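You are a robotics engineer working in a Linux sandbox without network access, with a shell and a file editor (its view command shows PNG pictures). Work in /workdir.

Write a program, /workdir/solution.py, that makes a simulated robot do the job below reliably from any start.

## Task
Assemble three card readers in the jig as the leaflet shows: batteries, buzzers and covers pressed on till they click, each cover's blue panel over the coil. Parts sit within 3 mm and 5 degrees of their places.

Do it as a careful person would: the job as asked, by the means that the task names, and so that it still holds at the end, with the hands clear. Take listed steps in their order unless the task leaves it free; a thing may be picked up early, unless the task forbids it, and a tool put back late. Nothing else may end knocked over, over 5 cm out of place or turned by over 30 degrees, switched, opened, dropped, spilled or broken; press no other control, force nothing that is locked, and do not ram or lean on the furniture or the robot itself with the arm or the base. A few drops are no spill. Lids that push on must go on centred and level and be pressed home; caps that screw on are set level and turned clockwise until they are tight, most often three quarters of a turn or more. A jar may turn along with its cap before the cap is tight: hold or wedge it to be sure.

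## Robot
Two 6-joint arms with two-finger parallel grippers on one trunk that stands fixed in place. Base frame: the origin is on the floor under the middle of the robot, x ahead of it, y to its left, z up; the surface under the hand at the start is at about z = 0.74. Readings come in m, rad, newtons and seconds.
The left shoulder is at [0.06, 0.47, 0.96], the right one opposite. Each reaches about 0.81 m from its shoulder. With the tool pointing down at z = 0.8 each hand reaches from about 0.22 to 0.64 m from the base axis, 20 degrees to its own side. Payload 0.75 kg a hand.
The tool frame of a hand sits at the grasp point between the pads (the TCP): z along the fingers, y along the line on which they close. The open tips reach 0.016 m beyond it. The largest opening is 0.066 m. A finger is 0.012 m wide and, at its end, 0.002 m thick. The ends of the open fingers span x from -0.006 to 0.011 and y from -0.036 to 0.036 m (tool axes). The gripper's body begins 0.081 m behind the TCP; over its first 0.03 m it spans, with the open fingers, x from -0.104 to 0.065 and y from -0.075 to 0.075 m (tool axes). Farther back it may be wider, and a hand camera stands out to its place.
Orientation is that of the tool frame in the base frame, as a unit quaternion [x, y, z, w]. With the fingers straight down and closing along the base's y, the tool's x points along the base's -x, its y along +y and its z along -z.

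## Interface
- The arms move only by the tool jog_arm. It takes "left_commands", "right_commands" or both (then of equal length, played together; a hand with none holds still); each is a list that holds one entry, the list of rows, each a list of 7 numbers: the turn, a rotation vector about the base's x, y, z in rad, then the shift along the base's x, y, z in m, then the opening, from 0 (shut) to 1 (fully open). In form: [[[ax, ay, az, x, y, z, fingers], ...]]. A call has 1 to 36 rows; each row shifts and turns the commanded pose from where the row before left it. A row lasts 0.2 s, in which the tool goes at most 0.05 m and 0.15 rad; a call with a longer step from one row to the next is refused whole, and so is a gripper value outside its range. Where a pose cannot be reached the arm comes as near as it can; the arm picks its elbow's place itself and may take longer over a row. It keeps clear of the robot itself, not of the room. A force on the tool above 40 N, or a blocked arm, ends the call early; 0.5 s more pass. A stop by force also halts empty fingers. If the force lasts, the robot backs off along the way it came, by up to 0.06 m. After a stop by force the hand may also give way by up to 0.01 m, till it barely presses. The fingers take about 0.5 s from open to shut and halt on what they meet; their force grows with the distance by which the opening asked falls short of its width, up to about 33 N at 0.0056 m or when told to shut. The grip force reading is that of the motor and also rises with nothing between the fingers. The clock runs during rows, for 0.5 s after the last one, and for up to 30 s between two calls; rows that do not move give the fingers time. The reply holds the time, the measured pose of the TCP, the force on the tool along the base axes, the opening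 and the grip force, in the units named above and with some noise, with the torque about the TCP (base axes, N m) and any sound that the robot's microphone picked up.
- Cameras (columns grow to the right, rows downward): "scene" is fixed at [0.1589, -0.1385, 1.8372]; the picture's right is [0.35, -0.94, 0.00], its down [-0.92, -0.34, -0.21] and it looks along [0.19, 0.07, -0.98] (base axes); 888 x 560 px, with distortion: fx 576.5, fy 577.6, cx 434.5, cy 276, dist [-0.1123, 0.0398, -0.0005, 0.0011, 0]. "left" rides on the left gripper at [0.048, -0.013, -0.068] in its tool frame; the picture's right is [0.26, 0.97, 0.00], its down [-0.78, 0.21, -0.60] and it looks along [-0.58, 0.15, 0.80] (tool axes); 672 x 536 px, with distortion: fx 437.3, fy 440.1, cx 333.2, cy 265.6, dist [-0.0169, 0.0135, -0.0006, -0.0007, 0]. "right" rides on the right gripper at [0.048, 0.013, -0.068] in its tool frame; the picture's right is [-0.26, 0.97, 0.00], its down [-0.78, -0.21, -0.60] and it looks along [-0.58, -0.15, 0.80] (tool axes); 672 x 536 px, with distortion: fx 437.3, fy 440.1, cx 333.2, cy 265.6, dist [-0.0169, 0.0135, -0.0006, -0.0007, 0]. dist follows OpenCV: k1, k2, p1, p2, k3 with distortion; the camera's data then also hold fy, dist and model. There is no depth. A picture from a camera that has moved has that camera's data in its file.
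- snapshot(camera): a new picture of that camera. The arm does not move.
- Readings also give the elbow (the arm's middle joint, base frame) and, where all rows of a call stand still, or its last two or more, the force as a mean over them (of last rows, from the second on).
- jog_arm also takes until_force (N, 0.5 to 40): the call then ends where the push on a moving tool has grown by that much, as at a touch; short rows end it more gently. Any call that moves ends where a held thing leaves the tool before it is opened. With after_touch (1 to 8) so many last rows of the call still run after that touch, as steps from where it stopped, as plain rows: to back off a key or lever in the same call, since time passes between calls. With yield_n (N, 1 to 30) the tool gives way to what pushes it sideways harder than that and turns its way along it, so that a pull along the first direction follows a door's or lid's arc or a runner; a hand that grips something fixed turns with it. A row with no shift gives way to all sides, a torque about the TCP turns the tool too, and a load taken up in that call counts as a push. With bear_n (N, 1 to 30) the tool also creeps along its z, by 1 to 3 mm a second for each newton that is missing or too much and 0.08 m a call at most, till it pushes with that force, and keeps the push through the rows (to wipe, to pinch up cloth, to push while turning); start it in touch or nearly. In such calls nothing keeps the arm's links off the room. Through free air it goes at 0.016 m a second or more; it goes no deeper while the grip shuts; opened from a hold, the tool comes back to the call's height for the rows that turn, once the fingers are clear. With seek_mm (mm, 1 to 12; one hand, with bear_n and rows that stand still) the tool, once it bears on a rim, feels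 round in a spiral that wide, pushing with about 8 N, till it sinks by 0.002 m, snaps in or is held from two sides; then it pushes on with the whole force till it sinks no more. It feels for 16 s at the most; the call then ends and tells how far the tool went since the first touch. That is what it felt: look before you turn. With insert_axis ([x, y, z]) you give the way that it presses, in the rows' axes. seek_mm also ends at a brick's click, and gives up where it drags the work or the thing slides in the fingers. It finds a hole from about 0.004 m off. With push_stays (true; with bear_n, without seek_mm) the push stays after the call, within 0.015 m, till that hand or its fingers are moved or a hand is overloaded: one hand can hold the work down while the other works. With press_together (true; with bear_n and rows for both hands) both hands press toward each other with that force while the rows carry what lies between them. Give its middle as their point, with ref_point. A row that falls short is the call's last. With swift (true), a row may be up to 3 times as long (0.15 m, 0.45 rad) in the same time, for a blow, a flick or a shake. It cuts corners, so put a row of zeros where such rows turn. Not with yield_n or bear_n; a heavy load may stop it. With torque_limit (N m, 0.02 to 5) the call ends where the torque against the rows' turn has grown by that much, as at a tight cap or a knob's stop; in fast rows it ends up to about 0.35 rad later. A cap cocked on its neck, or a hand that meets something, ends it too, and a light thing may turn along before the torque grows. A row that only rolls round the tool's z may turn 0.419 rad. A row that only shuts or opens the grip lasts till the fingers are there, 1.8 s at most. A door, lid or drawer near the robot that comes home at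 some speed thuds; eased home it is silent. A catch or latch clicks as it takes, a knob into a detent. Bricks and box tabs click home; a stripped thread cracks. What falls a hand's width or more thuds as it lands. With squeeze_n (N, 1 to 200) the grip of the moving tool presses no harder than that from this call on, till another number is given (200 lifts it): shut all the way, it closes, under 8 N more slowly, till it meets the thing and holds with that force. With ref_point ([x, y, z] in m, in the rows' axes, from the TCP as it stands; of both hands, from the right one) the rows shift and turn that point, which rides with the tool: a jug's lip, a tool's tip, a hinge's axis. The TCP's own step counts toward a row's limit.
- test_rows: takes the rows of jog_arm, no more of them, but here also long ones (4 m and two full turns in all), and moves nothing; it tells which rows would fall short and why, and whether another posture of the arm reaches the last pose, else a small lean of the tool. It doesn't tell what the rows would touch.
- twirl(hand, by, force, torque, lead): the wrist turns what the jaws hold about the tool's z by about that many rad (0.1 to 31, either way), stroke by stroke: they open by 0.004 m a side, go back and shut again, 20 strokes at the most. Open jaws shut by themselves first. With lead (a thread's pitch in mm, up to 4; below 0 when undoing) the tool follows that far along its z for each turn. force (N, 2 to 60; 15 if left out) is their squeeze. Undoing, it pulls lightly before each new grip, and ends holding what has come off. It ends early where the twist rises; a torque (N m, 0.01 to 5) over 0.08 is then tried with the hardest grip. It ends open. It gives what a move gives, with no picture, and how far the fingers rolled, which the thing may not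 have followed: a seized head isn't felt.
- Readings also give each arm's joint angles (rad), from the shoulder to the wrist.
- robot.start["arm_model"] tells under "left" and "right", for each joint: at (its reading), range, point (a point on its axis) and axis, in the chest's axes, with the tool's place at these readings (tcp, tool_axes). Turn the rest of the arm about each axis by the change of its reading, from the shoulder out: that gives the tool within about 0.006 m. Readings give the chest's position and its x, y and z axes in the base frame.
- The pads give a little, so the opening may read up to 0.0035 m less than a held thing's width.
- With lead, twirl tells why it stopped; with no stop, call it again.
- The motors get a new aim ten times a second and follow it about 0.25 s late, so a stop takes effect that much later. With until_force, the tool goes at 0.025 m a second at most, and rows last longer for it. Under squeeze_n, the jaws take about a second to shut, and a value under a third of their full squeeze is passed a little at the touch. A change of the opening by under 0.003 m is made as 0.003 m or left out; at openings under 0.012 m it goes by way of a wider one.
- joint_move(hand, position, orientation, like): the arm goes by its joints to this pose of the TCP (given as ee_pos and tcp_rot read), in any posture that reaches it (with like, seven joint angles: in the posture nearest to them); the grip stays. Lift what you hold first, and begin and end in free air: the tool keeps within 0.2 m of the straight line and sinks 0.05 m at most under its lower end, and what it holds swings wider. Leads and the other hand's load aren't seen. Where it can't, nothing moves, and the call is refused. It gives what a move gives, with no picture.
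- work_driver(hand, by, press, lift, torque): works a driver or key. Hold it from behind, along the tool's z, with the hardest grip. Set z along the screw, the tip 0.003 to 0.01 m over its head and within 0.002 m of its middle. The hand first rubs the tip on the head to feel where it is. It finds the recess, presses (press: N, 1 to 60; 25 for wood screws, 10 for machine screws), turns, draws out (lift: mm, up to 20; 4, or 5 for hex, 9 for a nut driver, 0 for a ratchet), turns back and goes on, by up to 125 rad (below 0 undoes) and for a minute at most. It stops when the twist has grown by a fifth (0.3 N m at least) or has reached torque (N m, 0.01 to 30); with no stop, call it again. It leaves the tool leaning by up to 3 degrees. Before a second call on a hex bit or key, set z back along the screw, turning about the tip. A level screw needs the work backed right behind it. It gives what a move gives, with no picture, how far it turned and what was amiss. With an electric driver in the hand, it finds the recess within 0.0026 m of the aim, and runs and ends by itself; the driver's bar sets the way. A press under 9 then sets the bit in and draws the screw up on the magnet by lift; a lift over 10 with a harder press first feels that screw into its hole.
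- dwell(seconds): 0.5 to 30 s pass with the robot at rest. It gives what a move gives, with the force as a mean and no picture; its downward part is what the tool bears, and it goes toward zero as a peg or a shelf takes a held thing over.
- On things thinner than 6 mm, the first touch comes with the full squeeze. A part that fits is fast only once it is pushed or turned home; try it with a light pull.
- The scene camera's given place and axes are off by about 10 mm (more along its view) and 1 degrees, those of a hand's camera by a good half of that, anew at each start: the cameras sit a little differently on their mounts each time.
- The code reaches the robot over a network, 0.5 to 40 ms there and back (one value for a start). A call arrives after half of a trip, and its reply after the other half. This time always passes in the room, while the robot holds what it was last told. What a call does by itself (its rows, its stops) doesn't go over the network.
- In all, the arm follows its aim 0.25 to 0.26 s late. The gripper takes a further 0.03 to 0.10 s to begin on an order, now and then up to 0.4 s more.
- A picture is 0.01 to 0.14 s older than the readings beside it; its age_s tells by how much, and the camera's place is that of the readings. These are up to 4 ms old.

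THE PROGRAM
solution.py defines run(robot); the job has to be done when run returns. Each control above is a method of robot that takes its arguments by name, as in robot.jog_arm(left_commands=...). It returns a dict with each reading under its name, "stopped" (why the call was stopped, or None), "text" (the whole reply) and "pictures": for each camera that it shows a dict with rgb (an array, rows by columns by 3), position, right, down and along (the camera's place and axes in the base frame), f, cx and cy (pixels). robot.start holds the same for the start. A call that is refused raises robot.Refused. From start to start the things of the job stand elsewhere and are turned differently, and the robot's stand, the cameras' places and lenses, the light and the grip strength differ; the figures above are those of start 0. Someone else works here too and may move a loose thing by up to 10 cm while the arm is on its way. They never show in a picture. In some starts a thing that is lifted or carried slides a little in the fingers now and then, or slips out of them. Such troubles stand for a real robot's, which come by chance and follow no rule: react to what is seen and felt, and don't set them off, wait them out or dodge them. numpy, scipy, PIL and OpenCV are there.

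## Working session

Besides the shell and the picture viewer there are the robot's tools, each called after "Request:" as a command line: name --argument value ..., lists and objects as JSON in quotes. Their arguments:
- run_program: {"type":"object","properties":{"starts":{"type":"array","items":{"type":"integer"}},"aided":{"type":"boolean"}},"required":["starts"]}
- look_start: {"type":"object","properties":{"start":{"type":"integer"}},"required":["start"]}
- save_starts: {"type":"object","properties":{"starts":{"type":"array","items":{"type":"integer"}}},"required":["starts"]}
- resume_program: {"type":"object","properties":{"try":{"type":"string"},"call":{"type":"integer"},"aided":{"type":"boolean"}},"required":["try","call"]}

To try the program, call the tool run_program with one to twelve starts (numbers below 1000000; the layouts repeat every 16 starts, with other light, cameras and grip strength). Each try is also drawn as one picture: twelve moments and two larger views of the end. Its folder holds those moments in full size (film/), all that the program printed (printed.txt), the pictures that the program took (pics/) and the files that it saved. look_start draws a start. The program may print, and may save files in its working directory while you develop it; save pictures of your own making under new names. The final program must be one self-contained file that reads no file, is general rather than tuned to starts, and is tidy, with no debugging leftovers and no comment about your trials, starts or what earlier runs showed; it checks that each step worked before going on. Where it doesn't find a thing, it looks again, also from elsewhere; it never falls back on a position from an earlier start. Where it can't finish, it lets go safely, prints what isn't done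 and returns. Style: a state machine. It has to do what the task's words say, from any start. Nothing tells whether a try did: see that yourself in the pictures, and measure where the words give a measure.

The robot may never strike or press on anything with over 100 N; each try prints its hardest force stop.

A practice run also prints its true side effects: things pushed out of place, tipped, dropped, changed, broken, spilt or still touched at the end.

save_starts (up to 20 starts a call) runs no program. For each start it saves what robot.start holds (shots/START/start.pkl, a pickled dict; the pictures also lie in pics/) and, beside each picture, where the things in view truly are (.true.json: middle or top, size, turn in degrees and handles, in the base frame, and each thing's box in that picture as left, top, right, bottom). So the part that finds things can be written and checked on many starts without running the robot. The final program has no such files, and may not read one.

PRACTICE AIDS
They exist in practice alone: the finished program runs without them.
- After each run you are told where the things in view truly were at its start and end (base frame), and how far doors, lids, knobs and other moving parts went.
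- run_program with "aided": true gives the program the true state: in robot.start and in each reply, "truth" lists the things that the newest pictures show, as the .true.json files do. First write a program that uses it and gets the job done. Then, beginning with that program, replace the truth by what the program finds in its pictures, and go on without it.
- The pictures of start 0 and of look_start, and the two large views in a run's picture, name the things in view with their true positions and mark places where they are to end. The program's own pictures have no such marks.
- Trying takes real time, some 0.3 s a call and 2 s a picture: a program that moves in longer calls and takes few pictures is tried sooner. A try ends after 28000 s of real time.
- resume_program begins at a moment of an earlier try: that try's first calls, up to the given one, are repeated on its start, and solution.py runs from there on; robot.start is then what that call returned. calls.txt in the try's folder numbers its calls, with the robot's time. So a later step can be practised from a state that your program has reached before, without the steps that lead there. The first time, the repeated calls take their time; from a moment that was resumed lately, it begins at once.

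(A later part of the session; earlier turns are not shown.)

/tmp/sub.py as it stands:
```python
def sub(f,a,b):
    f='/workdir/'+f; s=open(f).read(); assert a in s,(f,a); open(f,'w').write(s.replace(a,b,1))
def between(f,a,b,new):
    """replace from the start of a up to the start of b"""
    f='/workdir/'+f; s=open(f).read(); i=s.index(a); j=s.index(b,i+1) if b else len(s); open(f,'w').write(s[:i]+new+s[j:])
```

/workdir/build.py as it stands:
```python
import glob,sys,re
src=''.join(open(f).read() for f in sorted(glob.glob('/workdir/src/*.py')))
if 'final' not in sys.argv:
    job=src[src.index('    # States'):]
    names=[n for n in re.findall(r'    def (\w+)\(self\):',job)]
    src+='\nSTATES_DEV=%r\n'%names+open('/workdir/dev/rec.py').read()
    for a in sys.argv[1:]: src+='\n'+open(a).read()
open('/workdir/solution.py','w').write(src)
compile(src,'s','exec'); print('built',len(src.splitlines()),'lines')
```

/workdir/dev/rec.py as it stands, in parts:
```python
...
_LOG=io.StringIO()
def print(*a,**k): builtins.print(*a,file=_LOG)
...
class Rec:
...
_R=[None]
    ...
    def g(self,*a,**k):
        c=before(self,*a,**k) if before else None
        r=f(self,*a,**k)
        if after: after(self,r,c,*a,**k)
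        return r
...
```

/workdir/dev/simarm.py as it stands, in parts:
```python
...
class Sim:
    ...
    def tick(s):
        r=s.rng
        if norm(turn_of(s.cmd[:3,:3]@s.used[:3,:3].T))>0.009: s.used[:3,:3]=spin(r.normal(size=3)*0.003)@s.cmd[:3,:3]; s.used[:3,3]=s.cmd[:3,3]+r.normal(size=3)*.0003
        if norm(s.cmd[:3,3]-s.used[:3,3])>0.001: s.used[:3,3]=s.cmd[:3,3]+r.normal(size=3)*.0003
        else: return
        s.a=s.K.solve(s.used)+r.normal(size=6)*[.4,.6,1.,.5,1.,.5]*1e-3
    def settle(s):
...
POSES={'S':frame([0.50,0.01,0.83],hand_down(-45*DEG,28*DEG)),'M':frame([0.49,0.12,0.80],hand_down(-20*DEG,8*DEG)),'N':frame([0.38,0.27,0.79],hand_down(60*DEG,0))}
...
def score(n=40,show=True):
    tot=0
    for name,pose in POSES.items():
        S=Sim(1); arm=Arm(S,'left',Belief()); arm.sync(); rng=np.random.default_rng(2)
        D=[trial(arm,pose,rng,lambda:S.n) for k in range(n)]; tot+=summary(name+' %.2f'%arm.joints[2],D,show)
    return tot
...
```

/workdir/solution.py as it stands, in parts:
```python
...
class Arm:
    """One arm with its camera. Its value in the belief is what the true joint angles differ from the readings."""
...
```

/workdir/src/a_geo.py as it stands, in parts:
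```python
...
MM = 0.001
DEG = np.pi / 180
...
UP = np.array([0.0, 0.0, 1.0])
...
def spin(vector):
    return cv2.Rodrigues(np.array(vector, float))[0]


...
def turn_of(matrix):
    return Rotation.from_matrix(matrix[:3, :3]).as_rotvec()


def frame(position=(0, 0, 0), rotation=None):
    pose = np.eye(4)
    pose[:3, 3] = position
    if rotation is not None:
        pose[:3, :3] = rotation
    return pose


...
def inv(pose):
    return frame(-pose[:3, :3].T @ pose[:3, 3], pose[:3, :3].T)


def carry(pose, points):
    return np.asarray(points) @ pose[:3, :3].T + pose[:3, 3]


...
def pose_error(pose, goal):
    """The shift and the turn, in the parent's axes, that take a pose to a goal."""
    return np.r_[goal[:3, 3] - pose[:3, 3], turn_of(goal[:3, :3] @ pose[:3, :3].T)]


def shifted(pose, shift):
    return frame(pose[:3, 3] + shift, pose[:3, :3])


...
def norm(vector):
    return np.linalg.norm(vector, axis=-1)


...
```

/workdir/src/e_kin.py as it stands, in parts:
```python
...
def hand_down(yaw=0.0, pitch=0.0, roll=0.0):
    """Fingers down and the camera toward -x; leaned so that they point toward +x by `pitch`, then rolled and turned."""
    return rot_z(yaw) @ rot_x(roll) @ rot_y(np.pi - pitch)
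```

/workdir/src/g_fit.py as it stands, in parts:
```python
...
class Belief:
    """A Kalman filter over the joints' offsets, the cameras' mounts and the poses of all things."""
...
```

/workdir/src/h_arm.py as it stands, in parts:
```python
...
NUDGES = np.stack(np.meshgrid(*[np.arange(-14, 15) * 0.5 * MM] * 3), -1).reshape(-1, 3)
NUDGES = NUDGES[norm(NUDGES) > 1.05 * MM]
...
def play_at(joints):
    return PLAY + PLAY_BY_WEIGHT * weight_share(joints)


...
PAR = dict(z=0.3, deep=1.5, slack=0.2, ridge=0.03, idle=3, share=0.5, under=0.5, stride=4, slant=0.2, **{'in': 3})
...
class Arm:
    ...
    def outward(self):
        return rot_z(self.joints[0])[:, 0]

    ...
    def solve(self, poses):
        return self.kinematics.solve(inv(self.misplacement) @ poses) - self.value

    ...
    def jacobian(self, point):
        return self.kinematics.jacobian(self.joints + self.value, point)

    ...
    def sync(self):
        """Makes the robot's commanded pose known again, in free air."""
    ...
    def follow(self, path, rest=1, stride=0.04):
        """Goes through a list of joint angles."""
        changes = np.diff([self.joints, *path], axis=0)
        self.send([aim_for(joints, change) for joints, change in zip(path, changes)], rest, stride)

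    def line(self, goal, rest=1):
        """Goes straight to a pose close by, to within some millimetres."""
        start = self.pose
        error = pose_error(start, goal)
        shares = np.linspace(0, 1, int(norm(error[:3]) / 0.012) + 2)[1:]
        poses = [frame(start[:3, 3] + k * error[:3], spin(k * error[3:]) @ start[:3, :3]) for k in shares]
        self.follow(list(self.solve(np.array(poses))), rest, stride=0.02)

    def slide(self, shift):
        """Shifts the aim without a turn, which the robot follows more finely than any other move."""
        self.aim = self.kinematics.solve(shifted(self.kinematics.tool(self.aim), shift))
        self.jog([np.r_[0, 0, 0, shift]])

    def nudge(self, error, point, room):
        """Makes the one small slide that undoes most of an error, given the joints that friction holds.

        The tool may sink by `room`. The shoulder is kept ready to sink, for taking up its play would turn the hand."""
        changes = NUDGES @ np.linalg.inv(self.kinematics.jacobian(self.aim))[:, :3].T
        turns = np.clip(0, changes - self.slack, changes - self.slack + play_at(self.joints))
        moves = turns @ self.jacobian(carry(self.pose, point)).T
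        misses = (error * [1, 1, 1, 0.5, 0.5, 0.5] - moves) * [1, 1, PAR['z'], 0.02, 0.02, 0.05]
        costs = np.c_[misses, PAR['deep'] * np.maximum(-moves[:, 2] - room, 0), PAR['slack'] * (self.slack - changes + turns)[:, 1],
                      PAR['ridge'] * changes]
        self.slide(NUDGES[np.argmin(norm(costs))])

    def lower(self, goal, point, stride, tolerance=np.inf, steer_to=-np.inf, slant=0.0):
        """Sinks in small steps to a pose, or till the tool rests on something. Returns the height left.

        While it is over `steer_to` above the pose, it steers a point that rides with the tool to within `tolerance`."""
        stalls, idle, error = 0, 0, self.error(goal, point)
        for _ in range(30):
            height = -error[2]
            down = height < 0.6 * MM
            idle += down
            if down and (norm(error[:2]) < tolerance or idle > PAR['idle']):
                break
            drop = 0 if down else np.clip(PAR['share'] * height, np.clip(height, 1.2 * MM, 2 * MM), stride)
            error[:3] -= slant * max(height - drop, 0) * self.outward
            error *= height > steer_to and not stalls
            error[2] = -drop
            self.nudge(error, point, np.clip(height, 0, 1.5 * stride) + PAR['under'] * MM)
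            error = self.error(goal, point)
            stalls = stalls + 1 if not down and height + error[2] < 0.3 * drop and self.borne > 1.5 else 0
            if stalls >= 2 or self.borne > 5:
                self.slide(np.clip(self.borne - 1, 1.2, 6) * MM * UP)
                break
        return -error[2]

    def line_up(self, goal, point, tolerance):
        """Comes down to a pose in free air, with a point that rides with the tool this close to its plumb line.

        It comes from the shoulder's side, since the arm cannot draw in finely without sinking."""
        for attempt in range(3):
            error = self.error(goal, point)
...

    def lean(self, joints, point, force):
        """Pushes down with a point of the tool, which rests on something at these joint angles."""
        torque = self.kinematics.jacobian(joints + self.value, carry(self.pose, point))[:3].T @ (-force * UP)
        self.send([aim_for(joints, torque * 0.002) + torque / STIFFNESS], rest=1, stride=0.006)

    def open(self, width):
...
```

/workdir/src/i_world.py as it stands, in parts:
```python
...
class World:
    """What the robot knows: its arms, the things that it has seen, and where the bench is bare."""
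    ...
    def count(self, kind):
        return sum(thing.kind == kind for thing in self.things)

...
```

```bash
cd /workdir && cat dev/sub.py && head -30 dev/tools.py && cat > /tmp/ed.py <<'EOF'
exec(open('/workdir/dev/sub.py').read())
s=open('/workdir/src/h_arm.py').read()
a=s.index("    def nudge(self"); b=s.index("    def lean(self")
new='''    def nudge(self, error, point, room):
        """Makes the one small slide that undoes most of an error, given the joints that friction holds.

        The tool may sink by `room`. Shoulder and elbow are kept ready to go on, for taking up play turns the hand."""
        changes = NUDGES @ np.linalg.inv(self.kinematics.jacobian(self.aim))[:, :3].T
        turns = np.clip(0, changes - self.slack, changes - self.slack + play_at(self.joints))
        moves = turns @ self.jacobian(carry(self.pose, point)).T
        misses = (error * [1, 1, 1, 0.5, 0.5, 0.5] - moves) * [1, 1, PAR['z'], 0.02, 0.02, 0.05]
        costs = np.c_[misses, PAR['deep'] * np.maximum(-moves[:, 2] - room, 0), (self.slack - changes + turns)[:, 1:3] * [PAR['slack'], PAR['elbow']],
                      PAR['ridge'] * changes]
        self.slide(NUDGES[np.argmin(norm(costs))])

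    def lower(self, goal, point, stride, steer_to=0.0):
        """Sinks in small steps to a pose, or till the tool rests on something. Returns the height left.

        It steers a point that rides with the tool to the pose's plumb line, which it is to meet `steer_to` above it.
        It comes from beyond that line, since a sinking arm draws in more finely than it reaches out."""
        stalls, error = 0, self.error(goal, point)
        for _ in range(30):
            height = -error[2]
            if height < PAR['down'] * MM:
                break
            drop = np.clip(PAR['share'] * height, np.clip(height, 1.2 * MM, 2 * MM), stride)
            error[:3] += PAR['slant'] * max(height - drop - steer_to, 0) * self.outward
            error *= height > steer_to - 1.5 * MM and not stalls
            error[2] = -drop
            self.nudge(error, point, min(height, 1.5 * stride) + PAR['under'] * MM)
            error = self.error(goal, point)
            stalls = stalls + 1 if height + error[2] < 0.3 * drop and self.borne > 1.5 else 0
            if stalls >= 2 or self.borne > 5:
                self.slide(np.clip(self.borne - 1, 1.2, 6) * MM * UP)
                break
        return -error[2]

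    def line_up(self, goal, point, tolerance, lead=0.0):
        """Comes down to `lead` above a pose in free air, with a point that rides with the tool on the way to it."""
        for attempt in range(PAR['tries']):
            error, wanted = self.error(goal, point), tolerance * (1 + PAR['relax'] * attempt)
            height = -error[2]
            turned = norm(error[3:] * [0.025, 0.025, 0.055]) > wanted
            beyond = -error[:3] @ self.outward - PAR['slant'] * height
            if turned or abs(beyond) > wanted + PAR['cone'] * max(height, 0) or height > lead + 18 * MM:
                start = shifted(goal, (lead + PAR['h'] * MM) * (UP + PAR['slant'] * self.outward))
                self.line(shifted(start, (PAR['up'] * UP + PAR['out'] * self.outward) * MM), start)
            left = self.lower(shifted(goal, lead * (UP + PAR['slant'] * self.outward)), point, PAR['stride'] * MM)
            error = self.error(goal, point)
            if norm(error[:2] - PAR['slant'] * error[2] * self.outward[:2]) < wanted or left > MM:
                break
        return left

'''
s=s[:a]+new+s[b:]
a=s.index("    def line(self"); b=s.index("    def slide(self")
s=s[:a]+'''    def line(self, *goals, rest=1):
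        """Goes straight through poses close by, to within some millimetres."""
        poses = [self.pose]
        for goal in goals:
            start = poses[-1]
            error = pose_error(start, goal)
            shares = np.linspace(0, 1, int(norm(error[:3]) / 0.012) + 2)[1:]
            poses += [frame(start[:3, 3] + k * error[:3], spin(k * error[3:]) @ start[:3, :3]) for k in shares]
        self.follow(list(self.solve(np.array(poses[1:]))), rest, stride=0.02)

'''+s[b:]
import re
s=re.sub(r"PAR = dict\(.*\)\n","PAR = dict(z=0.3, deep=1.5, slack=0.1, elbow=0.05, ridge=0.03, share=0.5, under=0.5, stride=3, slant=0.16, down=0.8,\n           tries=4, relax=0.3, cone=0.2, h=8, up=6, out=4)\n",s)
open('/workdir/src/h_arm.py','w').write(s)
EOF
python3 /tmp/ed.py
cat > dev/trial.py <<'EOF'
def trial(arm,pose,rng,count):
    pt=np.array([0.003,0,0.02]); goal=shifted(pose,rng.normal(size=3)*[.008,.008,.002]); trace=[]
    arm.follow([arm.solve(shifted(goal,0.06*UP+rng.normal(size=3)*.02*[1,1,0]-0.03*arm.outward)),arm.solve(shifted(goal,0.035*UP+rng.normal(size=3)*.003))],rest=1)
    old=arm.read; phase=[0]; n0=count()
    def read(r): old(r); trace.append(np.r_[phase[0],arm.error(goal,pt),arm.outward[:2],arm.borne])
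    arm.read=read
    arm.line_up(shifted(goal,6*MM*UP),pt,PAR.get('t1',1.5)*MM,PAR.get('l1',7)*MM); phase[0]=1
    goal=shifted(goal,rng.normal(size=3)*0.5*MM)
    arm.line_up(shifted(goal,6*MM*UP),pt,PAR.get('t2',0.6)*MM,PAR.get('l2',2)*MM); gate=arm.error(shifted(goal,8*MM*UP),pt); phase[0]=2
    left=arm.lower(goal,pt,2*MM,steer_to=6*MM); del arm.read
    return dict(n=count()-n0,gate=gate,trace=np.array(trace),left=left)
def summary(name,D,show=True):
    n=np.array([d['n'] for d in D]); g=np.array([d['gate'] for d in D])*1e3; rim=[]; low=[]; end=[]
    for d in D:
        t=d['trace']; h=-t[:,3]*1e3; low.append(h[t[:,0]<2].min()); k=np.flatnonzero(h<5)[0] if (h<5).any() else len(h)-1
        w=np.clip((h[k-1]-5.5)/(h[k-1]-h[k]+1e-9),0,1); rim.append(norm(t[k-1,1:3]*(1-w)+w*t[k,1:3])*1e3); end.append(norm(t[-1,1:3])*1e3)
    p=lambda x:'%.2f/%.2f'%(np.mean(x),np.percentile(x,95))
    if show: print(name,'calls',p(n),'gate',p(norm(g[:,:2])),'rim',p(rim),'end',p(end),'lowest %.1f/%.1f'%(np.mean(low),np.min(low)),'yaw %.1f'%g[:,5].std(),'left>1:',sum(d['left']>MM for d in D))
    return 0.02*n.mean()+np.sqrt(np.mean(np.square(rim)))+0.3*np.mean(end)+np.mean(np.maximum(6.5-np.array(low),0))
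EOF
time python3 dev/simarm.py
```

```text
def sub(f,a,b):
    f='/workdir/'+f; s=open(f).read(); assert a in s,(f,a); open(f,'w').write(s.replace(a,b,1))
def between(f,a,b,new):
    """replace from the start of a up to the start of b"""
    f='/workdir/'+f; s=open(f).read(); i=s.index(a); j=s.index(b,i+1) if b else len(s); open(f,'w').write(s[:i]+new+s[j:])
import sys,os,pickle,json,glob,time
for _f in sorted(glob.glob('/workdir/src/*.py')):
    exec(compile(open(_f).read(),_f,'exec'))
np.set_printoptions(precision=3,suppress=True,linewidth=200)
def loadlog(run): return pickle.load(open(glob.glob(f'/workdir/runs/{run}*/log.pkl')[0],'rb'))
def loadstart(i): return pickle.load(open(f'/workdir/shots/{i}/start.pkl','rb'))
def toolpose(l,h): return frame(l[h+'_ee_pos'],Rotation.from_quat(l[h+'_tcp_rot']).as_matrix())
def draw(view,items,f=2,crop=None,flip=True):
    """items: list of (pixels, colour)"""
    im=cv2.resize(view.rgb[:,:,::-1],None,fx=f,fy=f,interpolation=cv2.INTER_CUBIC)
    for px,col in items:
        for p in (px+0.5)*f-0.5:
            if np.all(np.abs(p)<5000): cv2.circle(im,(int(round(p[0]*16)),int(round(p[1]*16))),14,col,-1,cv2.LINE_AA,4)
    if crop is not None:
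        x0,y0,x1,y1=(np.array(crop)*f).astype(int); im=im[max(y0,0):y1,max(x0,0):x1]
    return np.ascontiguousarray(im[::-1,::-1]) if flip else im
def grid(ims,cols,out,w=None):
    if w: ims=[cv2.resize(i,(w,int(i.shape[0]*w/i.shape[1])),interpolation=cv2.INTER_AREA) for i in ims]
    H=max(i.shape[0] for i in ims); W=max(i.shape[1] for i in ims)
    ims=[np.pad(i,((0,H-i.shape[0]),(0,W-i.shape[1]),(0,0))) for i in ims]
    while len(ims)%cols: ims.append(ims[0]*0)
    cv2.imwrite('/workdir/v/'+out,np.vstack([np.hstack(ims[i:i+cols]) for i in range(0,len(ims),cols)]))
def ortho(view,pose,z,x0,x1,y0,y1,s=10,ticks=5):
    """rectified picture of plane z (mm) of the shape frame; pose = shape in camera"""
    X,Y=np.meshgrid(np.arange(x0*s,x1*s)/s,np.arange(y1*s,y0*s,-1)/s)
    px=view.pixels(carry(pose,np.stack([X,Y,np.full_like(X,z)],-1)*MM))
    im=cv2.remap(view.rgb[:,:,::-1],px.astype(np.float32),None,cv2.INTER_CUBIC)
    for x in range(int(np.ceil(x0/ticks))*ticks,x1,ticks):
        for y in range(int(np.ceil(y0/ticks))*ticks,y1,ticks):
            cv2.circle(im,((x-x0)*s,(y1-y)*s),1,(0,0,255),-1)
S 1.08 calls 69.03/92.00 gate 2.59/5.40 rim 3.52/7.14 end 3.96/8.12 lowest 13.5/5.7 yaw 3.0 left>1: 25
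M 1.21 calls 48.52/92.00 gate 1.09/2.02 rim 1.50/4.32 end 1.95/4.60 lowest 8.4/5.6 yaw 2.7 left>1: 19
N 1.96 calls 13.20/20.00 gate 1.20/3.28 rim 1.23/4.27 end 0.78/1.66 lowest 7.3/4.0 yaw 3.2 left>1: 0
13.542723487186505
real	0m38.054s
user	0m27.060s
sys	0m11.153s
```

```bash
cd /workdir && cat > dev/s1.py <<'EOF'
__name__='x'
exec(open('/workdir/dev/simarm.py').read())
import sys
name=sys.argv[1]
S=Sim(1); arm=Arm(S,'left',Belief()); arm.sync(); rng=np.random.default_rng(2)
old=arm.order; L=[]
def order(c,**k):
    a=arm.sent.copy(); q=arm.joints.copy(); old(c,**k); L.append('da %s dq %s slack %s true %s'%tuple(np.round(x[[1,2,4]]*1e3,1) for x in (arm.aim-a,arm.joints-q,arm.slack,S.q-S.a-S.lo)))
arm.order=order
for k in range(int(sys.argv[2])):
    d=trial(arm,POSES[name],rng,lambda:S.n)
    t=d['trace']
    print('trial',k,d['n'],np.round(arm.joints,2))
    for r,l in list(zip(t,L[-len(t):]))[:16]:
        o=r[7:9]; print(int(r[0]),np.round([-r[1:3]@o*1e3,(o[0]*r[2]-o[1]*r[1])*1e3,-r[3]*1e3],1),l)
EOF
python3 dev/s1.py S 3
```

```text
trial 0 91 [-0.81  0.84  0.99  0.02  0.82 -0.04]
0 [ 2.2 -0.4 31.3] da [  4.8  -6.8 -23.2] dq [ 21.8 -27.    2.9] slack [ 0.1 15.   0. ] true [ 0.2 15.5  0.1]
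0 [ 4.4 -0.  29.4] da [  6.2  10.8 -17. ] dq [  0.2  12.4 -29.4] slack [7.8 0.2 6.4] true [10.7  0.2  6.5]
0 [ 5.  -0.1 27.9] da [  1.1  13.6 -14.7] dq [  0.3   6.7 -13.2] slack [6.7 0.  6.5] true [5.4 0.2 6.4]
0 [ 1.8 -0.  21.1] da [ -2.   14.2 -12.2] dq [  0.1  21.3 -15. ] slack [12.7  0.5  6.5] true [11.5  0.2  6.4]
0 [ 1.5  0.  16.8] da [ 17.2 -13.5  -3.7] dq [ 7.5 -0.8 -2.2] slack [ 0.  14.4  6.5] true [ 0.2 15.4  6.4]
0 [ 2.2 -0.3 15.8] da [ 3.4 -1.2 -2.2] dq [ 3.7 -3.2 -1.3] slack [ 0.7 15.   6.5] true [ 0.2 15.3  6.4]
0 [ 2.8 -0.3 16.1] da [-2.  2. -0.] dq [ 0.1 -0.2 -2.8] slack [4.4 9.8 6.5] true [4.8 7.  6.4]
0 [ 1.2 -0.2 15.2] da [-6.5 -5.  11.6] dq [-0.1  0.3  7.9] slack [10.2 14.5  0.1] true [11.3 15.1 -0.1]
0 [ 2.1 -0.2 15.6] da [ 6.   0.7 -6.7] dq [ 0.3 -0.2 -4.5] slack [ 4.6 12.1  6.5] true [ 5.7 10.7  6.5]
0 [ 2.1 -0.3 15.4] da [ 2. -2.  0.] dq [ 0.4 -0.1 -0.1] slack [ 4.7 11.6  6.5] true [ 6.  10.6  6.5]
0 [ 2.2 -0.3 15.4] da [ 0.2 -0.3  0.2] dq [ 0.2 -0.3 -0.1] slack [ 4.9 12.8  4.7] true [ 4.8 13.5  3.9]
0 [ 4.1 -0.2 16.5] da [ 2.8 -1.9 -0.9] dq [ 2.9 -7.9 -0.1] slack [ 0.9 15.   3.3] true [ 0.2 15.2  1.8]
0 [ 2.2 -0.4 15.5] da [-11.6  -0.6  12.1] dq [ 0.1 -0.2  9.5] slack [14.7 12.8  0. ] true [15.  10.7  0.1]
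0 [ 2.4 -0.4 15.5] da [ 8.3 -1.9 -6.3] dq [ 0.1  0.  -1.1] slack [ 8.5 13.1  6.1] true [ 8.8 11.7  6.6]
0 [ 2.7 -0.4 15.5] da [ 1.9 -1.9 -0.1] dq [ 0.4 -0.1 -1.3] slack [ 5.8 13.3  5.6] true [ 5.2 12.4  6.7]
0 [ 3.4 -0.2 15.8] da [ 0.9 -0.  -0.8] dq [ 0.2 -0.1 -3.5] slack [ 2.8 12.1  6.1] true [ 4.7 13.4  6.5]
trial 1 92 [-0.82  0.83  1.02  0.02  0.8  -0.05]
0 [ 5.4 -1.  26.7] da [-12.5  32.1 -44.8] dq [ 103.2 -116.6   25.9] slack [ 0.  14.9  0. ] true [ 0.4 15.4  0.6]
0 [ 1.9 -0.2 27.5] da [-11.   -0.   11.1] dq [-17.9  32.4 -17.4] slack [33.5  0.   6.5] true [33.5 -0.   6.4]
0 [ 3.3 -0.4 28.2] da [ 21.1 -15.6  -5.6] dq [ 0.   0.1 -7. ] slack [14.  12.8  6.4] true [14.  10.5  6.4]
0 [ 5.1 -0.1 31. ] da [ 2.9 -2.1 -0.7] dq [-0.5 -6.5  0.4] slack [ 7.2 14.7  4.2] true [ 7.1 15.4  2.8]
0 [ 5.2 -0.2 31. ] da [ 0.3  1.1 -1.5] dq [ 0.3 -0.4 -0.5] slack [ 6.3 11.3  5.8] true [ 7.  11.2  6.5]
0 [ 4.7 -0.1 30.7] da [-7.1 -3.9 11. ] dq [-0.   0.   2.8] slack [15.5 12.8  0.5] true [16.6 10.7  0.2]
0 [ 4.6  0.1 30.5] da [ 6.9 -1.  -5.9] dq [0.  0.3 0.3] slack [10.2 14.6  4.5] true [10.8 14.1  3.2]
0 [ 5.   0.3 30.8] da [ 1.4  0.9 -2.2] dq [ 0.1 -0.2 -2.2] slack [ 7.1 10.3  6.5] true [8.9 9.8 6.5]
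0 [ 4.   0.1 30.5] da [-7.7 -4.4 12.1] dq [ 0.3 -1.9  7.8] slack [15.  14.5  0. ] true [15.5 15.5 -0.1]
0 [ 4.7  0.  31. ] da [ 6.7 -0.5 -6.2] dq [-0.2 -0.1 -3.4] slack [ 9.8 12.7  6.4] true [10.  10.5  6.5]
0 [ 4.7 -0.8 30.7] da [ 1.9 -1.9 -0.1] dq [ 0.6 -0.1 -0.2] slack [ 7.8 14.6  5.4] true [ 8.1 15.4  5.3]
0 [ 5.2  0.  31.2] da [ 1.  -0.2 -0.7] dq [-0.2 -0.3 -2.3] slack [ 7.6 14.2  6.5] true [ 7.  13.1  6.6]
0 [ 5.6 -0.  31.5] da [-0.8 -0.2  0.9] dq [ 0.3 -1.2 -0.1] slack [10.4 15.   3.5] true [ 8.4 15.4  1.9]
0 [ 4.3  0.1 30.9] da [-8.1 -0.1  8.2] dq [-0.2  0.1  6.7] slack [18.6 15.   0. ] true [17.3 14.5  0.1]
0 [ 4.6 -0.1 30.9] da [ 7.5 -0.3 -7.2] dq [ 0.2 -0.1 -1.7] slack [11.4 15.   6.5] true [ 9.  14.4  6.3]
0 [ 5.3  0.2 31.8] da [ 0.9 -0.  -0.8] dq [ 0.2 -2.4 -0.1] slack [10.3 15.   5.9] true [ 8.2 15.2  5.1]
trial 2 42 [-0.82  0.78  1.21  0.03  0.64 -0.05]
0 [ 6.2  1.2 26.5] da [ -6.9  26.9 -44.2] dq [ 157.3 -170.3    4.6] slack [ 0.  14.7  0.2] true [ 0.4 15.5  0.2]
0 [ 1.9 -0.7 28.5] da [-11.9  -0.5  12.4] dq [-20.7  32.4 -13.8] slack [32.2  0.   6.5] true [32.8  0.1  6.3]
0 [ 2.7  0.5 29. ] da [ 21.1 -14.8  -6.2] dq [ 0.  -0.2 -3.8] slack [ 9.4 14.4  6.5] true [ 9.9 15.6  6.3]
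0 [ 3.5  0.5 29.6] da [ 3.1 -0.6 -2.5] dq [-0.2 -0.4 -3.2] slack [ 7.8 14.3  6. ] true [ 8.3 13.4  6.5]
0 [ 4.5 -0.1 30.6] da [ 2.3 -0.8 -1.6] dq [ 0.5 -3.6 -0. ] slack [ 4.3 14.5  5.8] true [ 4.7 15.3  6.2]
0 [ 4.5 -0.1 30.6] da [ 0.2 -0.3  0.2] dq [ 0.3 -0.2 -0.2] slack [ 4.2 14.3  5.3] true [ 4.3 14.8  5.8]
0 [ 4.7  0.3 30.7] da [-1.3  2.3 -1. ] dq [-0.1  0.1 -1. ] slack [ 6.2 12.   5.8] true [ 5.8 12.2  6.4]
0 [ 5.1  0.2 30.9] da [ 1.7 -1.4 -0.4] dq [ 0.  -0.2 -1.7] slack [ 4.3 12.9  6.5] true [ 3.7 11.6  6.6]
0 [ 4.  -0.2 30.4] da [-10.   -2.3  12.3] dq [ 0.1 -0.6  6.3] slack [14.8 15.   0. ] true [15.6 15.3  0.1]
0 [ 4.3 -0.3 30.1] da [ 5.   1.2 -6.1] dq [ 0.6  0.2 -2.4] slack [10.1 10.7  6.4] true [10.7  9.5  6.6]
0 [ 4.4 -0.3 30.4] da [ 3.9 -3.8 -0.1] dq [-0.2 -0.4  0.1] slack [ 7.4 13.9  4.3] true [ 8.1 13.1  2.5]
0 [ 5.7 -0.1 31.9] da [ 3.5 -1.3 -2.1] dq [ 0.3 -4.4 -0.2] slack [ 2.7 15.   5.8] true [ 1.3 15.4  6.3]
0 [ 4.9  0.1 31.6] da [-12.   -0.4  12.3] dq [-0.  -0.1  4.1] slack [15.6 13.4  0. ] true [14.3 11.1  0.1]
0 [ 5.  -0.  31.5] da [ 6.9 -0.7 -6.2] dq [ 0.3 -0.3 -0.1] slack [ 8.9 14.   4.8] true [ 8.7 13.3  4.5]
0 [ 5.  -0.1 31.4] da [ 2.4 -1.  -1.5] dq [ 0.2 -0.  -0.1] slack [ 7.3 13.   5.5] true [ 7.5 11.9  6.2]
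0 [ 5.4 -0.2 31.8] da [ 2.8 -1.7 -1. ] dq [ 0.3 -1.4  0. ] slack [ 4.  14.2  5.9] true [ 4.7 15.3  5.9]
```

```bash
cd /workdir && cat > /tmp/ed.py <<'EOF'
exec(open('/workdir/dev/sub.py').read())
between('dev/simarm.py',"        if norm(turn_of(s.cmd","        s.a=s.K.solve","""        turned=norm(turn_of(s.cmd[:3,:3]@s.Rc.T))>0.009
        if turned: s.Rc=s.cmd[:3,:3].copy(); s.used[:3,:3]=spin(r.normal(size=3)*0.003)@s.cmd[:3,:3]
        if turned or norm(s.cmd[:3,3]-s.used[:3,3])>0.001: s.used[:3,3]=s.cmd[:3,3]+r.normal(size=3)*.0003
        else: return
""")
sub('src/h_arm.py',"""            error[:3] += PAR['slant'] * max(height - drop - steer_to, 0) * self.outward
""","""            outward = error[:3] @ self.outward
            wanted = outward + PAR['slant'] * max(height - drop - steer_to, 0)
            error[:3] += (np.clip(wanted, -PAR['cin'] * drop, PAR['cout'] * drop) - outward) * self.outward
""")
sub('src/h_arm.py',"h=8, up=6, out=4","h=7, up=7, out=1.2, cin=0.5, cout=0.3")
sub('src/h_arm.py',"z=0.3,","z=0.5,")
EOF
python3 /tmp/ed.py; export OMP_NUM_THREADS=1 OPENBLAS_NUM_THREADS=1; time python3 dev/simarm.py; python3 dev/s1.py S 3
```

```text
S 1.05 calls 10.50/14.10 gate 0.90/1.55 rim 0.84/1.69 end 1.39/2.92 lowest 7.3/4.1 yaw 2.9 left>1: 0
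M 1.15 calls 10.62/14.05 gate 0.72/1.42 rim 0.69/1.31 end 1.10/2.48 lowest 7.4/2.9 yaw 3.5 left>1: 0
N 1.96 calls 11.95/19.05 gate 0.83/1.27 rim 0.65/1.36 end 0.87/1.79 lowest 7.8/5.6 yaw 3.4 left>1: 0
4.929716885479098
trial 0 9 [-0.82  0.88  1.03  0.03  0.76 -0.05]
0 [ 2.1 -1.  19.1] da [ 39.2  -4.6 -26.1] dq [ 50.  -44.7   5.1] slack [ 0.  12.3  3.1] true [0.2 2.8 5.8]
0 [ 2.6 -0.8 17. ] da [ 4.9 -0.6 -4.2] dq [ 4.   0.1 -4.9] slack [0.3 5.9 6.4] true [0.4 1.4 6.5]
0 [ 2.  -0.3 14.4] da [ 4.4 -4.9  0.6] dq [3.9 0.  0. ] slack [1.4 8.6 6.3] true [0.3 7.2 6.3]
0 [ 1.4 -0.2 11.9] da [ 4.1 -4.4  0.2] dq [3.9 0.1 0.1] slack [ 0.8 10.9  6. ] true [0.3 8.8 6.1]
1 [ 1.2 -0.1  8.3] da [ 4.9 -4.2 -0.7] dq [ 5.8 -0.3  0.1] slack [ 0.4 15.   5.3] true [ 0.1 14.9  4.9]
2 [ 0.9 -0.1  6. ] da [ 4.1 -1.  -3.2] dq [ 4.2 -1.   0.2] slack [ 1.  15.   6.1] true [ 0.1 15.4  5.8]
2 [ 1.4 -0.1  3.7] da [ 4.9 -0.8 -4.1] dq [ 4.9 -1.6 -3.9] slack [ 2.  15.   6.5] true [ 0.3 15.5  6.3]
2 [ 2.8 -0.1  2.3] da [ 5.6 -0.3 -5.3] dq [ 4.  -0.6 -9.3] slack [ 2.3 13.   6.5] true [0.3 9.8 6.5]
2 [ 3.3 -0.3 -0.4] da [ 5.2 -1.3 -3.8] dq [ 5.   0.2 -6.6] slack [ 0.  11.4  6.5] true [0.1 9.1 6.6]
trial 1 9 [-0.83  0.86  1.05  0.03  0.76 -0.06]
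0 [ 0.9 -0.8 18.6] da [ 21.8  34.4 -47.7] dq [ 29.5   2.4 -17.2] slack [0.  0.  6.5] true [ 0.1 -0.   6.4]
0 [ 0.7  1.9 14.5] da [ 6.  -1.1 -4.8] dq [ 6.7  0.  -3.1] slack [0.3 6.1 6.5] true [0.1 8.3 6.5]
0 [ 0.5  0.4 10.1] da [ 3.4  0.4 -4. ] dq [ 7.5  0.1 -4.5] slack [0.3 7.2 6.5] true [0.1 7.6 6.5]
1 [ 0.7  0.4 10.3] da [ 3.4 -1.3 -2.1] dq [-0.4 -0.3  0. ] slack [2.  8.7 6.4] true [0.3 7.5 6.4]
1 [0.7 0.1 6. ] da [ 5.  -4.3 -0.7] dq [ 7.5 -0.1 -5. ] slack [ 0.3 13.3  6.4] true [ 0.2 13.2  6.5]
2 [1.1 0.5 5.6] da [ 3.6 -1.6 -1.9] dq [ 1.   0.1 -3.1] slack [ 2.  13.2  6.5] true [ 0.3 10.2  6.6]
2 [1.2 0.4 3.2] da [ 3.7 -1.8 -1.8] dq [ 5.1 -2.  -1.4] slack [ 0.  13.6  6.2] true [ 0.  15.4  6.5]
2 [1.2 0.5 2.3] da [ 4.1 -0.8 -3.3] dq [ 1.5 -0.2 -0.7] slack [ 0.  10.6  6.1] true [0.3 9.4 6.6]
2 [1.4 0.7 0.4] da [ 3.   1.2 -4.1] dq [ 3.6 -0.3 -3.4] slack [ 0.1 10.1  6.5] true [ 0.4 11.   6.5]
trial 2 11 [-0.82  0.81  1.15  0.03  0.69 -0.05]
0 [ 1.3  0.9 15.5] da [ 26.7  29.  -47.1] dq [ 27.9  23.5 -53. ] slack [1.2 0.  6.5] true [7.3 0.2 6.4]
0 [ 1.8 -1.8 15.4] da [ 1.7  5.6 -7.4] dq [ 0.4  0.3 -3.5] slack [1.4 0.2 6.5] true [3.5 0.2 6.3]
0 [ 1.8 -1.  15.1] da [ 4.5 -4.9  0.6] dq [ 0.7 -0.1 -0.5] slack [0.4 5.4 4.5] true [1.  5.5 4.1]
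0 [ 1.5 -0.1 12.5] da [ 3.5 -1.4 -2.1] dq [ 4.2  0.4 -1.6] slack [1.  6.  6.4] true [0.2 3.2 6.5]
1 [ 1.4  0.8 10.6] da [ 4.1 -4.2  0.1] dq [ 3.2 -0.2 -2.4] slack [ 1.5 10.1  6.5] true [0.1 8.1 6.6]
1 [0.7 1.  7.5] da [ 5.8 -5.8 -0.1] dq [ 4.9  0.2 -0.1] slack [ 0.  14.   6.5] true [ 0.3 14.2  6.5]
2 [ 1.  -1.1  6. ] da [ 3.3 -1.  -2.3] dq [ 3.2 -0.4 -3.3] slack [ 0.  12.9  6. ] true [ 0.3 13.   6.4]
2 [1.7 0.3 3.5] da [ 3.1 -2.4 -0.6] dq [ 7.2 -5.7  0.1] slack [ 0.1 15.   4. ] true [ 0.1 15.6  3.2]
2 [3.  0.4 3.3] da [ 3.5  2.1 -5.7] dq [ 1.7 -0.3 -7.3] slack [ 1.3 10.8  6.5] true [0.1 7.9 6.3]
2 [3.2 0.4 2.1] da [ 4.9 -0.5 -4.4] dq [ 2.2  0.2 -2.8] slack [ 3.3 12.1  6.5] true [0.4 8.5 6.4]
2 [ 2.7  0.4 -3.2] da [ 7.1 -2.9 -4.2] dq [ 9.1 -0.3 -3.7] slack [ 0.  13.   6.3] true [ 0.1 13.4  6.5]
real	0m11.081s
user	0m7.802s
sys	0m3.276s
```

```bash
cd /workdir && cat > dev/s2.py <<'EOF'
import sys
_n=__name__; __name__='x'
exec(open('/workdir/dev/simarm.py').read())
from multiprocessing import Pool
PAR.update(t1=1.5,l1=7,t2=0.6,l2=2)
keys=['z','deep','slack','elbow','ridge','stride','slant','relax','cone','h','up','out','cin','cout','t1','l1','t2','l2','under','down']
def ev(a):
    x,seed=a; PAR.update(dict(zip(keys,np.exp(x)))); tot=0
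    for name,pose in POSES.items():
        S=Sim(seed); arm=Arm(S,'left',Belief()); arm.sync(); rng=np.random.default_rng(seed)
        D=[trial(arm,pose,rng,lambda:S.n) for k in range(25)]; tot+=summary(name,D,False)
    return tot
import __main__; __main__.ev=ev; ev.__module__='__main__'
m=np.log([PAR[k] for k in keys]); rng=np.random.default_rng(0); sig=0.35; t0=time.time()
with Pool(2) as P:
  for it in range(100):
    if time.time()-t0>500: break
    X=m+sig*rng.normal(size=(16,len(m))); f=np.array(P.map(ev,[(x,it) for x in X])); o=np.argsort(f)[:6]; w=np.log(6.5)-np.log(np.arange(1,7)); m=(w/w.sum())@X[o]; sig*=0.95
    print(it,round(np.median(f),2),round(f.min(),2),flush=True)
print({k:round(float(v),3) for k,v in zip(keys,np.exp(m))})
PAR.update(dict(zip(keys,np.exp(m)))); print(score(60))
EOF
export OMP_NUM_THREADS=1 OPENBLAS_NUM_THREADS=1; timeout 575 python3 dev/s2.py
```

```text
0 6.99 3.42
1 4.59 2.94
2 3.46 2.95
3 3.6 2.66
4 2.76 2.33
5 2.87 2.66
6 3.17 2.53
7 2.83 2.41
8 2.75 2.29
9 2.89 2.25
10 2.58 2.19
11 2.63 2.09
12 2.58 2.34
13 2.73 2.28
14 2.67 2.24
15 2.53 2.27
16 2.56 2.24
17 2.55 2.27
18 2.53 2.4
{'z': 0.524, 'deep': 1.165, 'slack': 0.057, 'elbow': 0.02, 'ridge': 0.038, 'stride': 4.08, 'slant': 0.116, 'relax': 0.396, 'cone': 0.119, 'h': 4.63, 'up': 11.499, 'out': 2.112, 'cin': 0.463, 'cout': 0.302, 't1': 1.6, 'l1': 3.251, 't2': 0.631, 'l2': 4.686, 'under': 0.292, 'down': 5.173}
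S 1.11 calls 5.20/6.00 gate 1.27/2.33 rim 0.48/0.83 end 0.56/1.18 lowest 12.9/8.2 yaw 3.1 left>1: 60
M 1.21 calls 5.33/7.00 gate 1.19/2.19 rim 0.54/1.05 end 0.58/1.33 lowest 13.1/9.5 yaw 3.0 left>1: 59
N 1.99 calls 6.00/7.00 gate 1.25/2.03 rim 0.43/0.84 end 0.50/0.88 lowest 13.4/10.0 yaw 3.3 left>1: 60
2.4561073079449267
```

```bash
cd /workdir && sed -i "s/,'under','down'\]/,'under']/; s/^PAR.update(t1=1.5.*/PAR.update(t1=1.5,l1=6,t2=0.6,l2=2.5,stride=4,up=10,out=2,h=5,slant=0.13,elbow=0.03,slack=0.07)/" dev/s2.py && export OMP_NUM_THREADS=1 OPENBLAS_NUM_THREADS=1; timeout 575 python3 dev/s2.py | tail -9
```

```text
13 2.94 2.68
14 2.93 2.41
15 2.78 2.38
16 2.81 2.54
{'z': 0.353, 'deep': 1.111, 'slack': 0.042, 'elbow': 0.005, 'ridge': 0.042, 'stride': 9.215, 'slant': 0.105, 'relax': 0.097, 'cone': 0.158, 'h': 3.613, 'up': 10.904, 'out': 1.464, 'cin': 0.261, 'cout': 0.297, 't1': 1.989, 'l1': 5.096, 't2': 0.581, 'l2': 5.758, 'under': 0.352}
S 1.09 calls 8.77/10.00 gate 0.96/1.98 rim 0.60/1.18 end 0.75/1.37 lowest 10.2/6.7 yaw 3.2 left>1: 1
M 1.21 calls 8.42/10.05 gate 0.91/1.97 rim 0.46/0.88 end 0.73/1.49 lowest 10.5/6.9 yaw 3.4 left>1: 0
N 1.99 calls 9.82/12.00 gate 0.84/1.42 rim 0.37/0.77 end 0.53/0.95 lowest 10.9/9.5 yaw 3.7 left>1: 0
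2.8707093687680634
```

```bash
cd /workdir && python3 - <<'EOF'
import re
s=open('/workdir/src/h_arm.py').read()
s=re.sub(r"PAR = dict\(.*\n.*\)\n","PAR = dict(z=0.4, deep=1.1, slack=0.05, elbow=0.005, ridge=0.04, share=0.5, under=0.4, stride=5, slant=0.11, down=0.8,\n           tries=4, relax=0.2, cone=0.16, h=4, up=11, out=1.5, cin=0.3, cout=0.3, t1=2, l1=5.5, t2=0.7, l2=5.5)\n",s)
open('/workdir/src/h_arm.py','w').write(s)
EOF
(cat dev/trial.py; cat <<'EOF'
POSES={'S':frame([0.50,0.01,0.83],hand_down(-45*DEG,28*DEG)),'M':frame([0.49,0.12,0.81],hand_down(-20*DEG,8*DEG)),'N':frame([0.38,0.27,0.81],hand_down(60*DEG,0))}
def run(robot):
    R=_R[0]=Rec(robot); W=World(R); arm=W.arms[0]; out={}
    arm.sync(); W.arms[1].sync(); W.arms[1].follow([W.arms[1].solve(frame([0.28,-0.47,0.97],hand_down()))])
    rng=np.random.default_rng(int(abs(robot.start['left_ee_pos'][0])*1e6)+int(robot.start['pictures']['left']['rgb'].sum())); base=dict(PAR); n=[0]; steps=[]
    old=arm.order
    def order(c,**k):
        a=arm.sent.copy(); q=arm.joints.copy(); s=arm.slack.copy(); n[0]+=1; old(c,**k); steps.append(np.r_[a,arm.aim,q,arm.joints,s,arm.slack,arm.torques])
    arm.order=order
    V={'A':{},'B':dict(l2=2.5,l1=7,stride=3.5,elbow=0.03,cin=0.45),'C':dict(slant=-0.1,out=-1.5,elbow=0)}
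    try:
        for name,pose in POSES.items():
            for k in range(6):
                for v,p in V.items():
                    PAR.update(base); PAR.update(p); i=len(steps); d=trial(arm,pose,rng,lambda:n[0]); d['steps']=np.array(steps[i:]); out.setdefault((name,v),[]).append(d)
    except BaseException: print(traceback.format_exc())
    pickle.dump(out,open('out.pkl','wb')); builtins.print(_LOG.getvalue()[-600:])
EOF
) > dev/x5.py; python3 build.py dev/x5.py; cat dev/rec.py; python3 dev/simarm.py
```

```text
built 2162 lines


# ======== dev recorder (not part of the final file)
import pickle, io, time, traceback, builtins
_G=globals()
_LOG=io.StringIO()
def print(*a,**k): builtins.print(*a,file=_LOG)
np.set_printoptions(precision=1,suppress=True,linewidth=220,floatmode='fixed')
def mmdeg(e): return np.asarray(e)*([1e3]*3+[1/DEG]*3)
class _P(pickle.Pickler):
    def persistent_id(s,o):
        if isinstance(o,type) and _G.get(o.__name__) is o and o.__name__ not in ('Rotation',): return ('cls',o.__name__)
        if isinstance(o,Shape):
            for k,v in SHAPES.items():
                if v is o: return ('shape',k)
        if isinstance(o,Rec): return ('robot',0)
        if isinstance(o,Planner): return ('planner',0)
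        if isinstance(o,np.ndarray) and o.ndim==3 and o.shape[2]==2 and o.size>20000: return ('cells',0)
        if isinstance(o,tuple) and len(o)==2 and isinstance(o[0],np.ndarray) and o[0].dtype==bool: return ('planner',0)
        if isinstance(o,np.ndarray) and o.ndim==2 and o.size>20000 and o.dtype==float: return ('unseen',0)
def _dump(o):
    b=io.BytesIO(); _P(b).dump(o); return b.getvalue()
class Rec:
    def __init__(s,r): s._r=r; s.start=r.start; s._log=[]; s._n=0; s._t=0; s._job=None; s._truth=None; s._state=''
    def __getattr__(s,name):
        f=getattr(s._r,name)
        if name=='Refused' or not callable(f): return f
        def call(**k):
            dump=_dump(s._job) if name=='snapshot' else None
            rep=f(**k); s._n+=1; s._t=rep.get('t',s._t); s._truth=rep.get('truth',s._truth)
            r={a:b for a,b in rep.items() if a not in('pictures','arm_model')}
            r['pictures']={c:{a:b for a,b in p.items() if a!='rgb'} for c,p in (rep.get('pictures') or {}).items()}
            s._log.append(dict(n=s._n,kind=name,args=k,reply=r,dump=dump,state=s._state))
            odd=[l for l in rep['text'].splitlines() if not l.startswith(('t:','left_','right_','chest','truth','taken')) and 'joints allow' not in l and not l.startswith('stops so far')]
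            if odd or rep.get('stopped'): print('    #%d'%s._n,rep.get('stopped'),odd)
            return rep
        return call
_R=[None]
def _wrap(cls,name,after=None,before=None):
    f=getattr(cls,name)
    def g(self,*a,**k):
        c=before(self,*a,**k) if before else None
        r=f(self,*a,**k)
        if after: after(self,r,c,*a,**k)
        return r
    g.__name__=name; setattr(cls,name,g)
def _nm(t): return '%s(%.0f,%.0f)'%(t.kind[:4],*(t.pose[:2,3]*1e3))
def _st(name):
    def b(self):
        R=_R[0]; R._state=name; m=self.move; x=''
        if name=='approach': x='%s %s pitch %.0f -> %s cost %.1f'%(m.arm.name,_nm(m.part),np.degrees(np.arcsin(-m.grasp.held[2,0])),('nest %d'%m.seat.nest) if m.seat else 'spot %s'%(m.spot[:2,3]*1e3),m.cost)
        if name!='choose': print('[#%d %.0fs cpu%.0f] %s %s'%(R._n,R._t,time.process_time(),name.upper(),x),flush=True)
    _wrap(Job,name,before=b)
for _n in STATES_DEV:
    if hasattr(Job,_n): _st(_n)
_wrap(Arm,'lower',before=lambda s,*a,**k:_R[0]._n,after=lambda s,r,c,g,p,*a,**k:print('    lower %d h%.1f'%(_R[0]._n-c,r*1e3),mmdeg(s.error(g,p))))
_wrap(Arm,'line',after=lambda s,r,c,g,*a,**k:print('    line',mmdeg(s.error(g,TIP))))
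def _lean(s,r,c,j,p,f):
    seat=_R[0]._job.move.seat; print('    lean %d'%f,(carry(inv(seat.pose)@s.pose,p)*1e3-PRESS_POINTS[seat.kind]),np.array(_R[0]._log[-1]['reply'][s.name+'_force']))
_wrap(Arm,'lean',after=_lean)
_wrap(Seat,'offset',after=lambda s,r,c,p:print('    offset',mmdeg(six_of(inv(s.like(p))@p))))
_wrap(Arm,'open',after=lambda s,r,c,w:print('    open %.1f -> %.1f'%(w*1e3,s.width*1e3)) if w==0 or abs(w-s.width)>0.001 else None)
def _acc(s,r,c,t,fit):
    s.__dict__.setdefault('_notes',[]).append('%s q%.2f s%.0f'%(t.kind[:4],fit.quality,fit.surprise))
    if isinstance(t.parent,Arm): print('    held #%d q%.2f n%d s%.0f'%(_R[0]._n,fit.quality,fit.count,fit.surprise),mmdeg(six_of(inv(c)@t.value)))
_wrap(Sight,'accept',before=lambda s,t,f:t.value.copy(),after=_acc)
_wrap(Sight,'measure',after=lambda s,r,c,t,*a,**k:None if r else print('    unseen #%d'%_R[0]._n,_nm(t)))
_wrap(Sight,'review',after=lambda s,r,c,*a,**k:print('    look #%d %s:'%(_R[0]._n,s.arm.name[0]),', '.join(s.__dict__.get('_notes',[]))))
_wrap(Sight,'examine',before=lambda s,*a:len(s.world.things),after=lambda s,r,c,*a:print('    new',_nm(s.world.things[c]),s._notes[-1]) if len(s.world.things)>c else None)
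_wrap(World,'forget',before=lambda s,t:print('    forget',_nm(t)))
def run(robot):
    R=_R[0]=Rec(robot)
    try:
        R._job=Job(R); R._job.run()
    except BaseException:
        print(traceback.format_exc())
    print('END t=%.0f calls=%d cpu=%.0f'%(R._t,R._n,time.process_time()))
    text=_LOG.getvalue(); open('log.txt','w').write(text)
    builtins.print('\n'.join([l[:110] for l in text.splitlines() if l[0] not in ' ['][-8:]))
    pickle.dump(dict(log=R._log,start={k:v for k,v in robot.start.items()},end=_dump(R._job)),open('log.pkl','wb'))
S 1.03 calls 8.65/10.00 gate 1.00/1.97 rim 0.49/0.79 end 0.68/1.48 lowest 10.4/5.4 yaw 3.2 left>1: 0
M 1.18 calls 8.70/11.05 gate 1.02/2.05 rim 0.53/1.09 end 0.75/1.72 lowest 10.9/8.3 yaw 3.6 left>1: 0
N 1.97 calls 10.55/15.10 gate 0.76/1.58 rim 0.57/0.98 end 0.76/1.13 lowest 11.4/10.2 yaw 3.8 left>1: 0
3.4540278591060387
```

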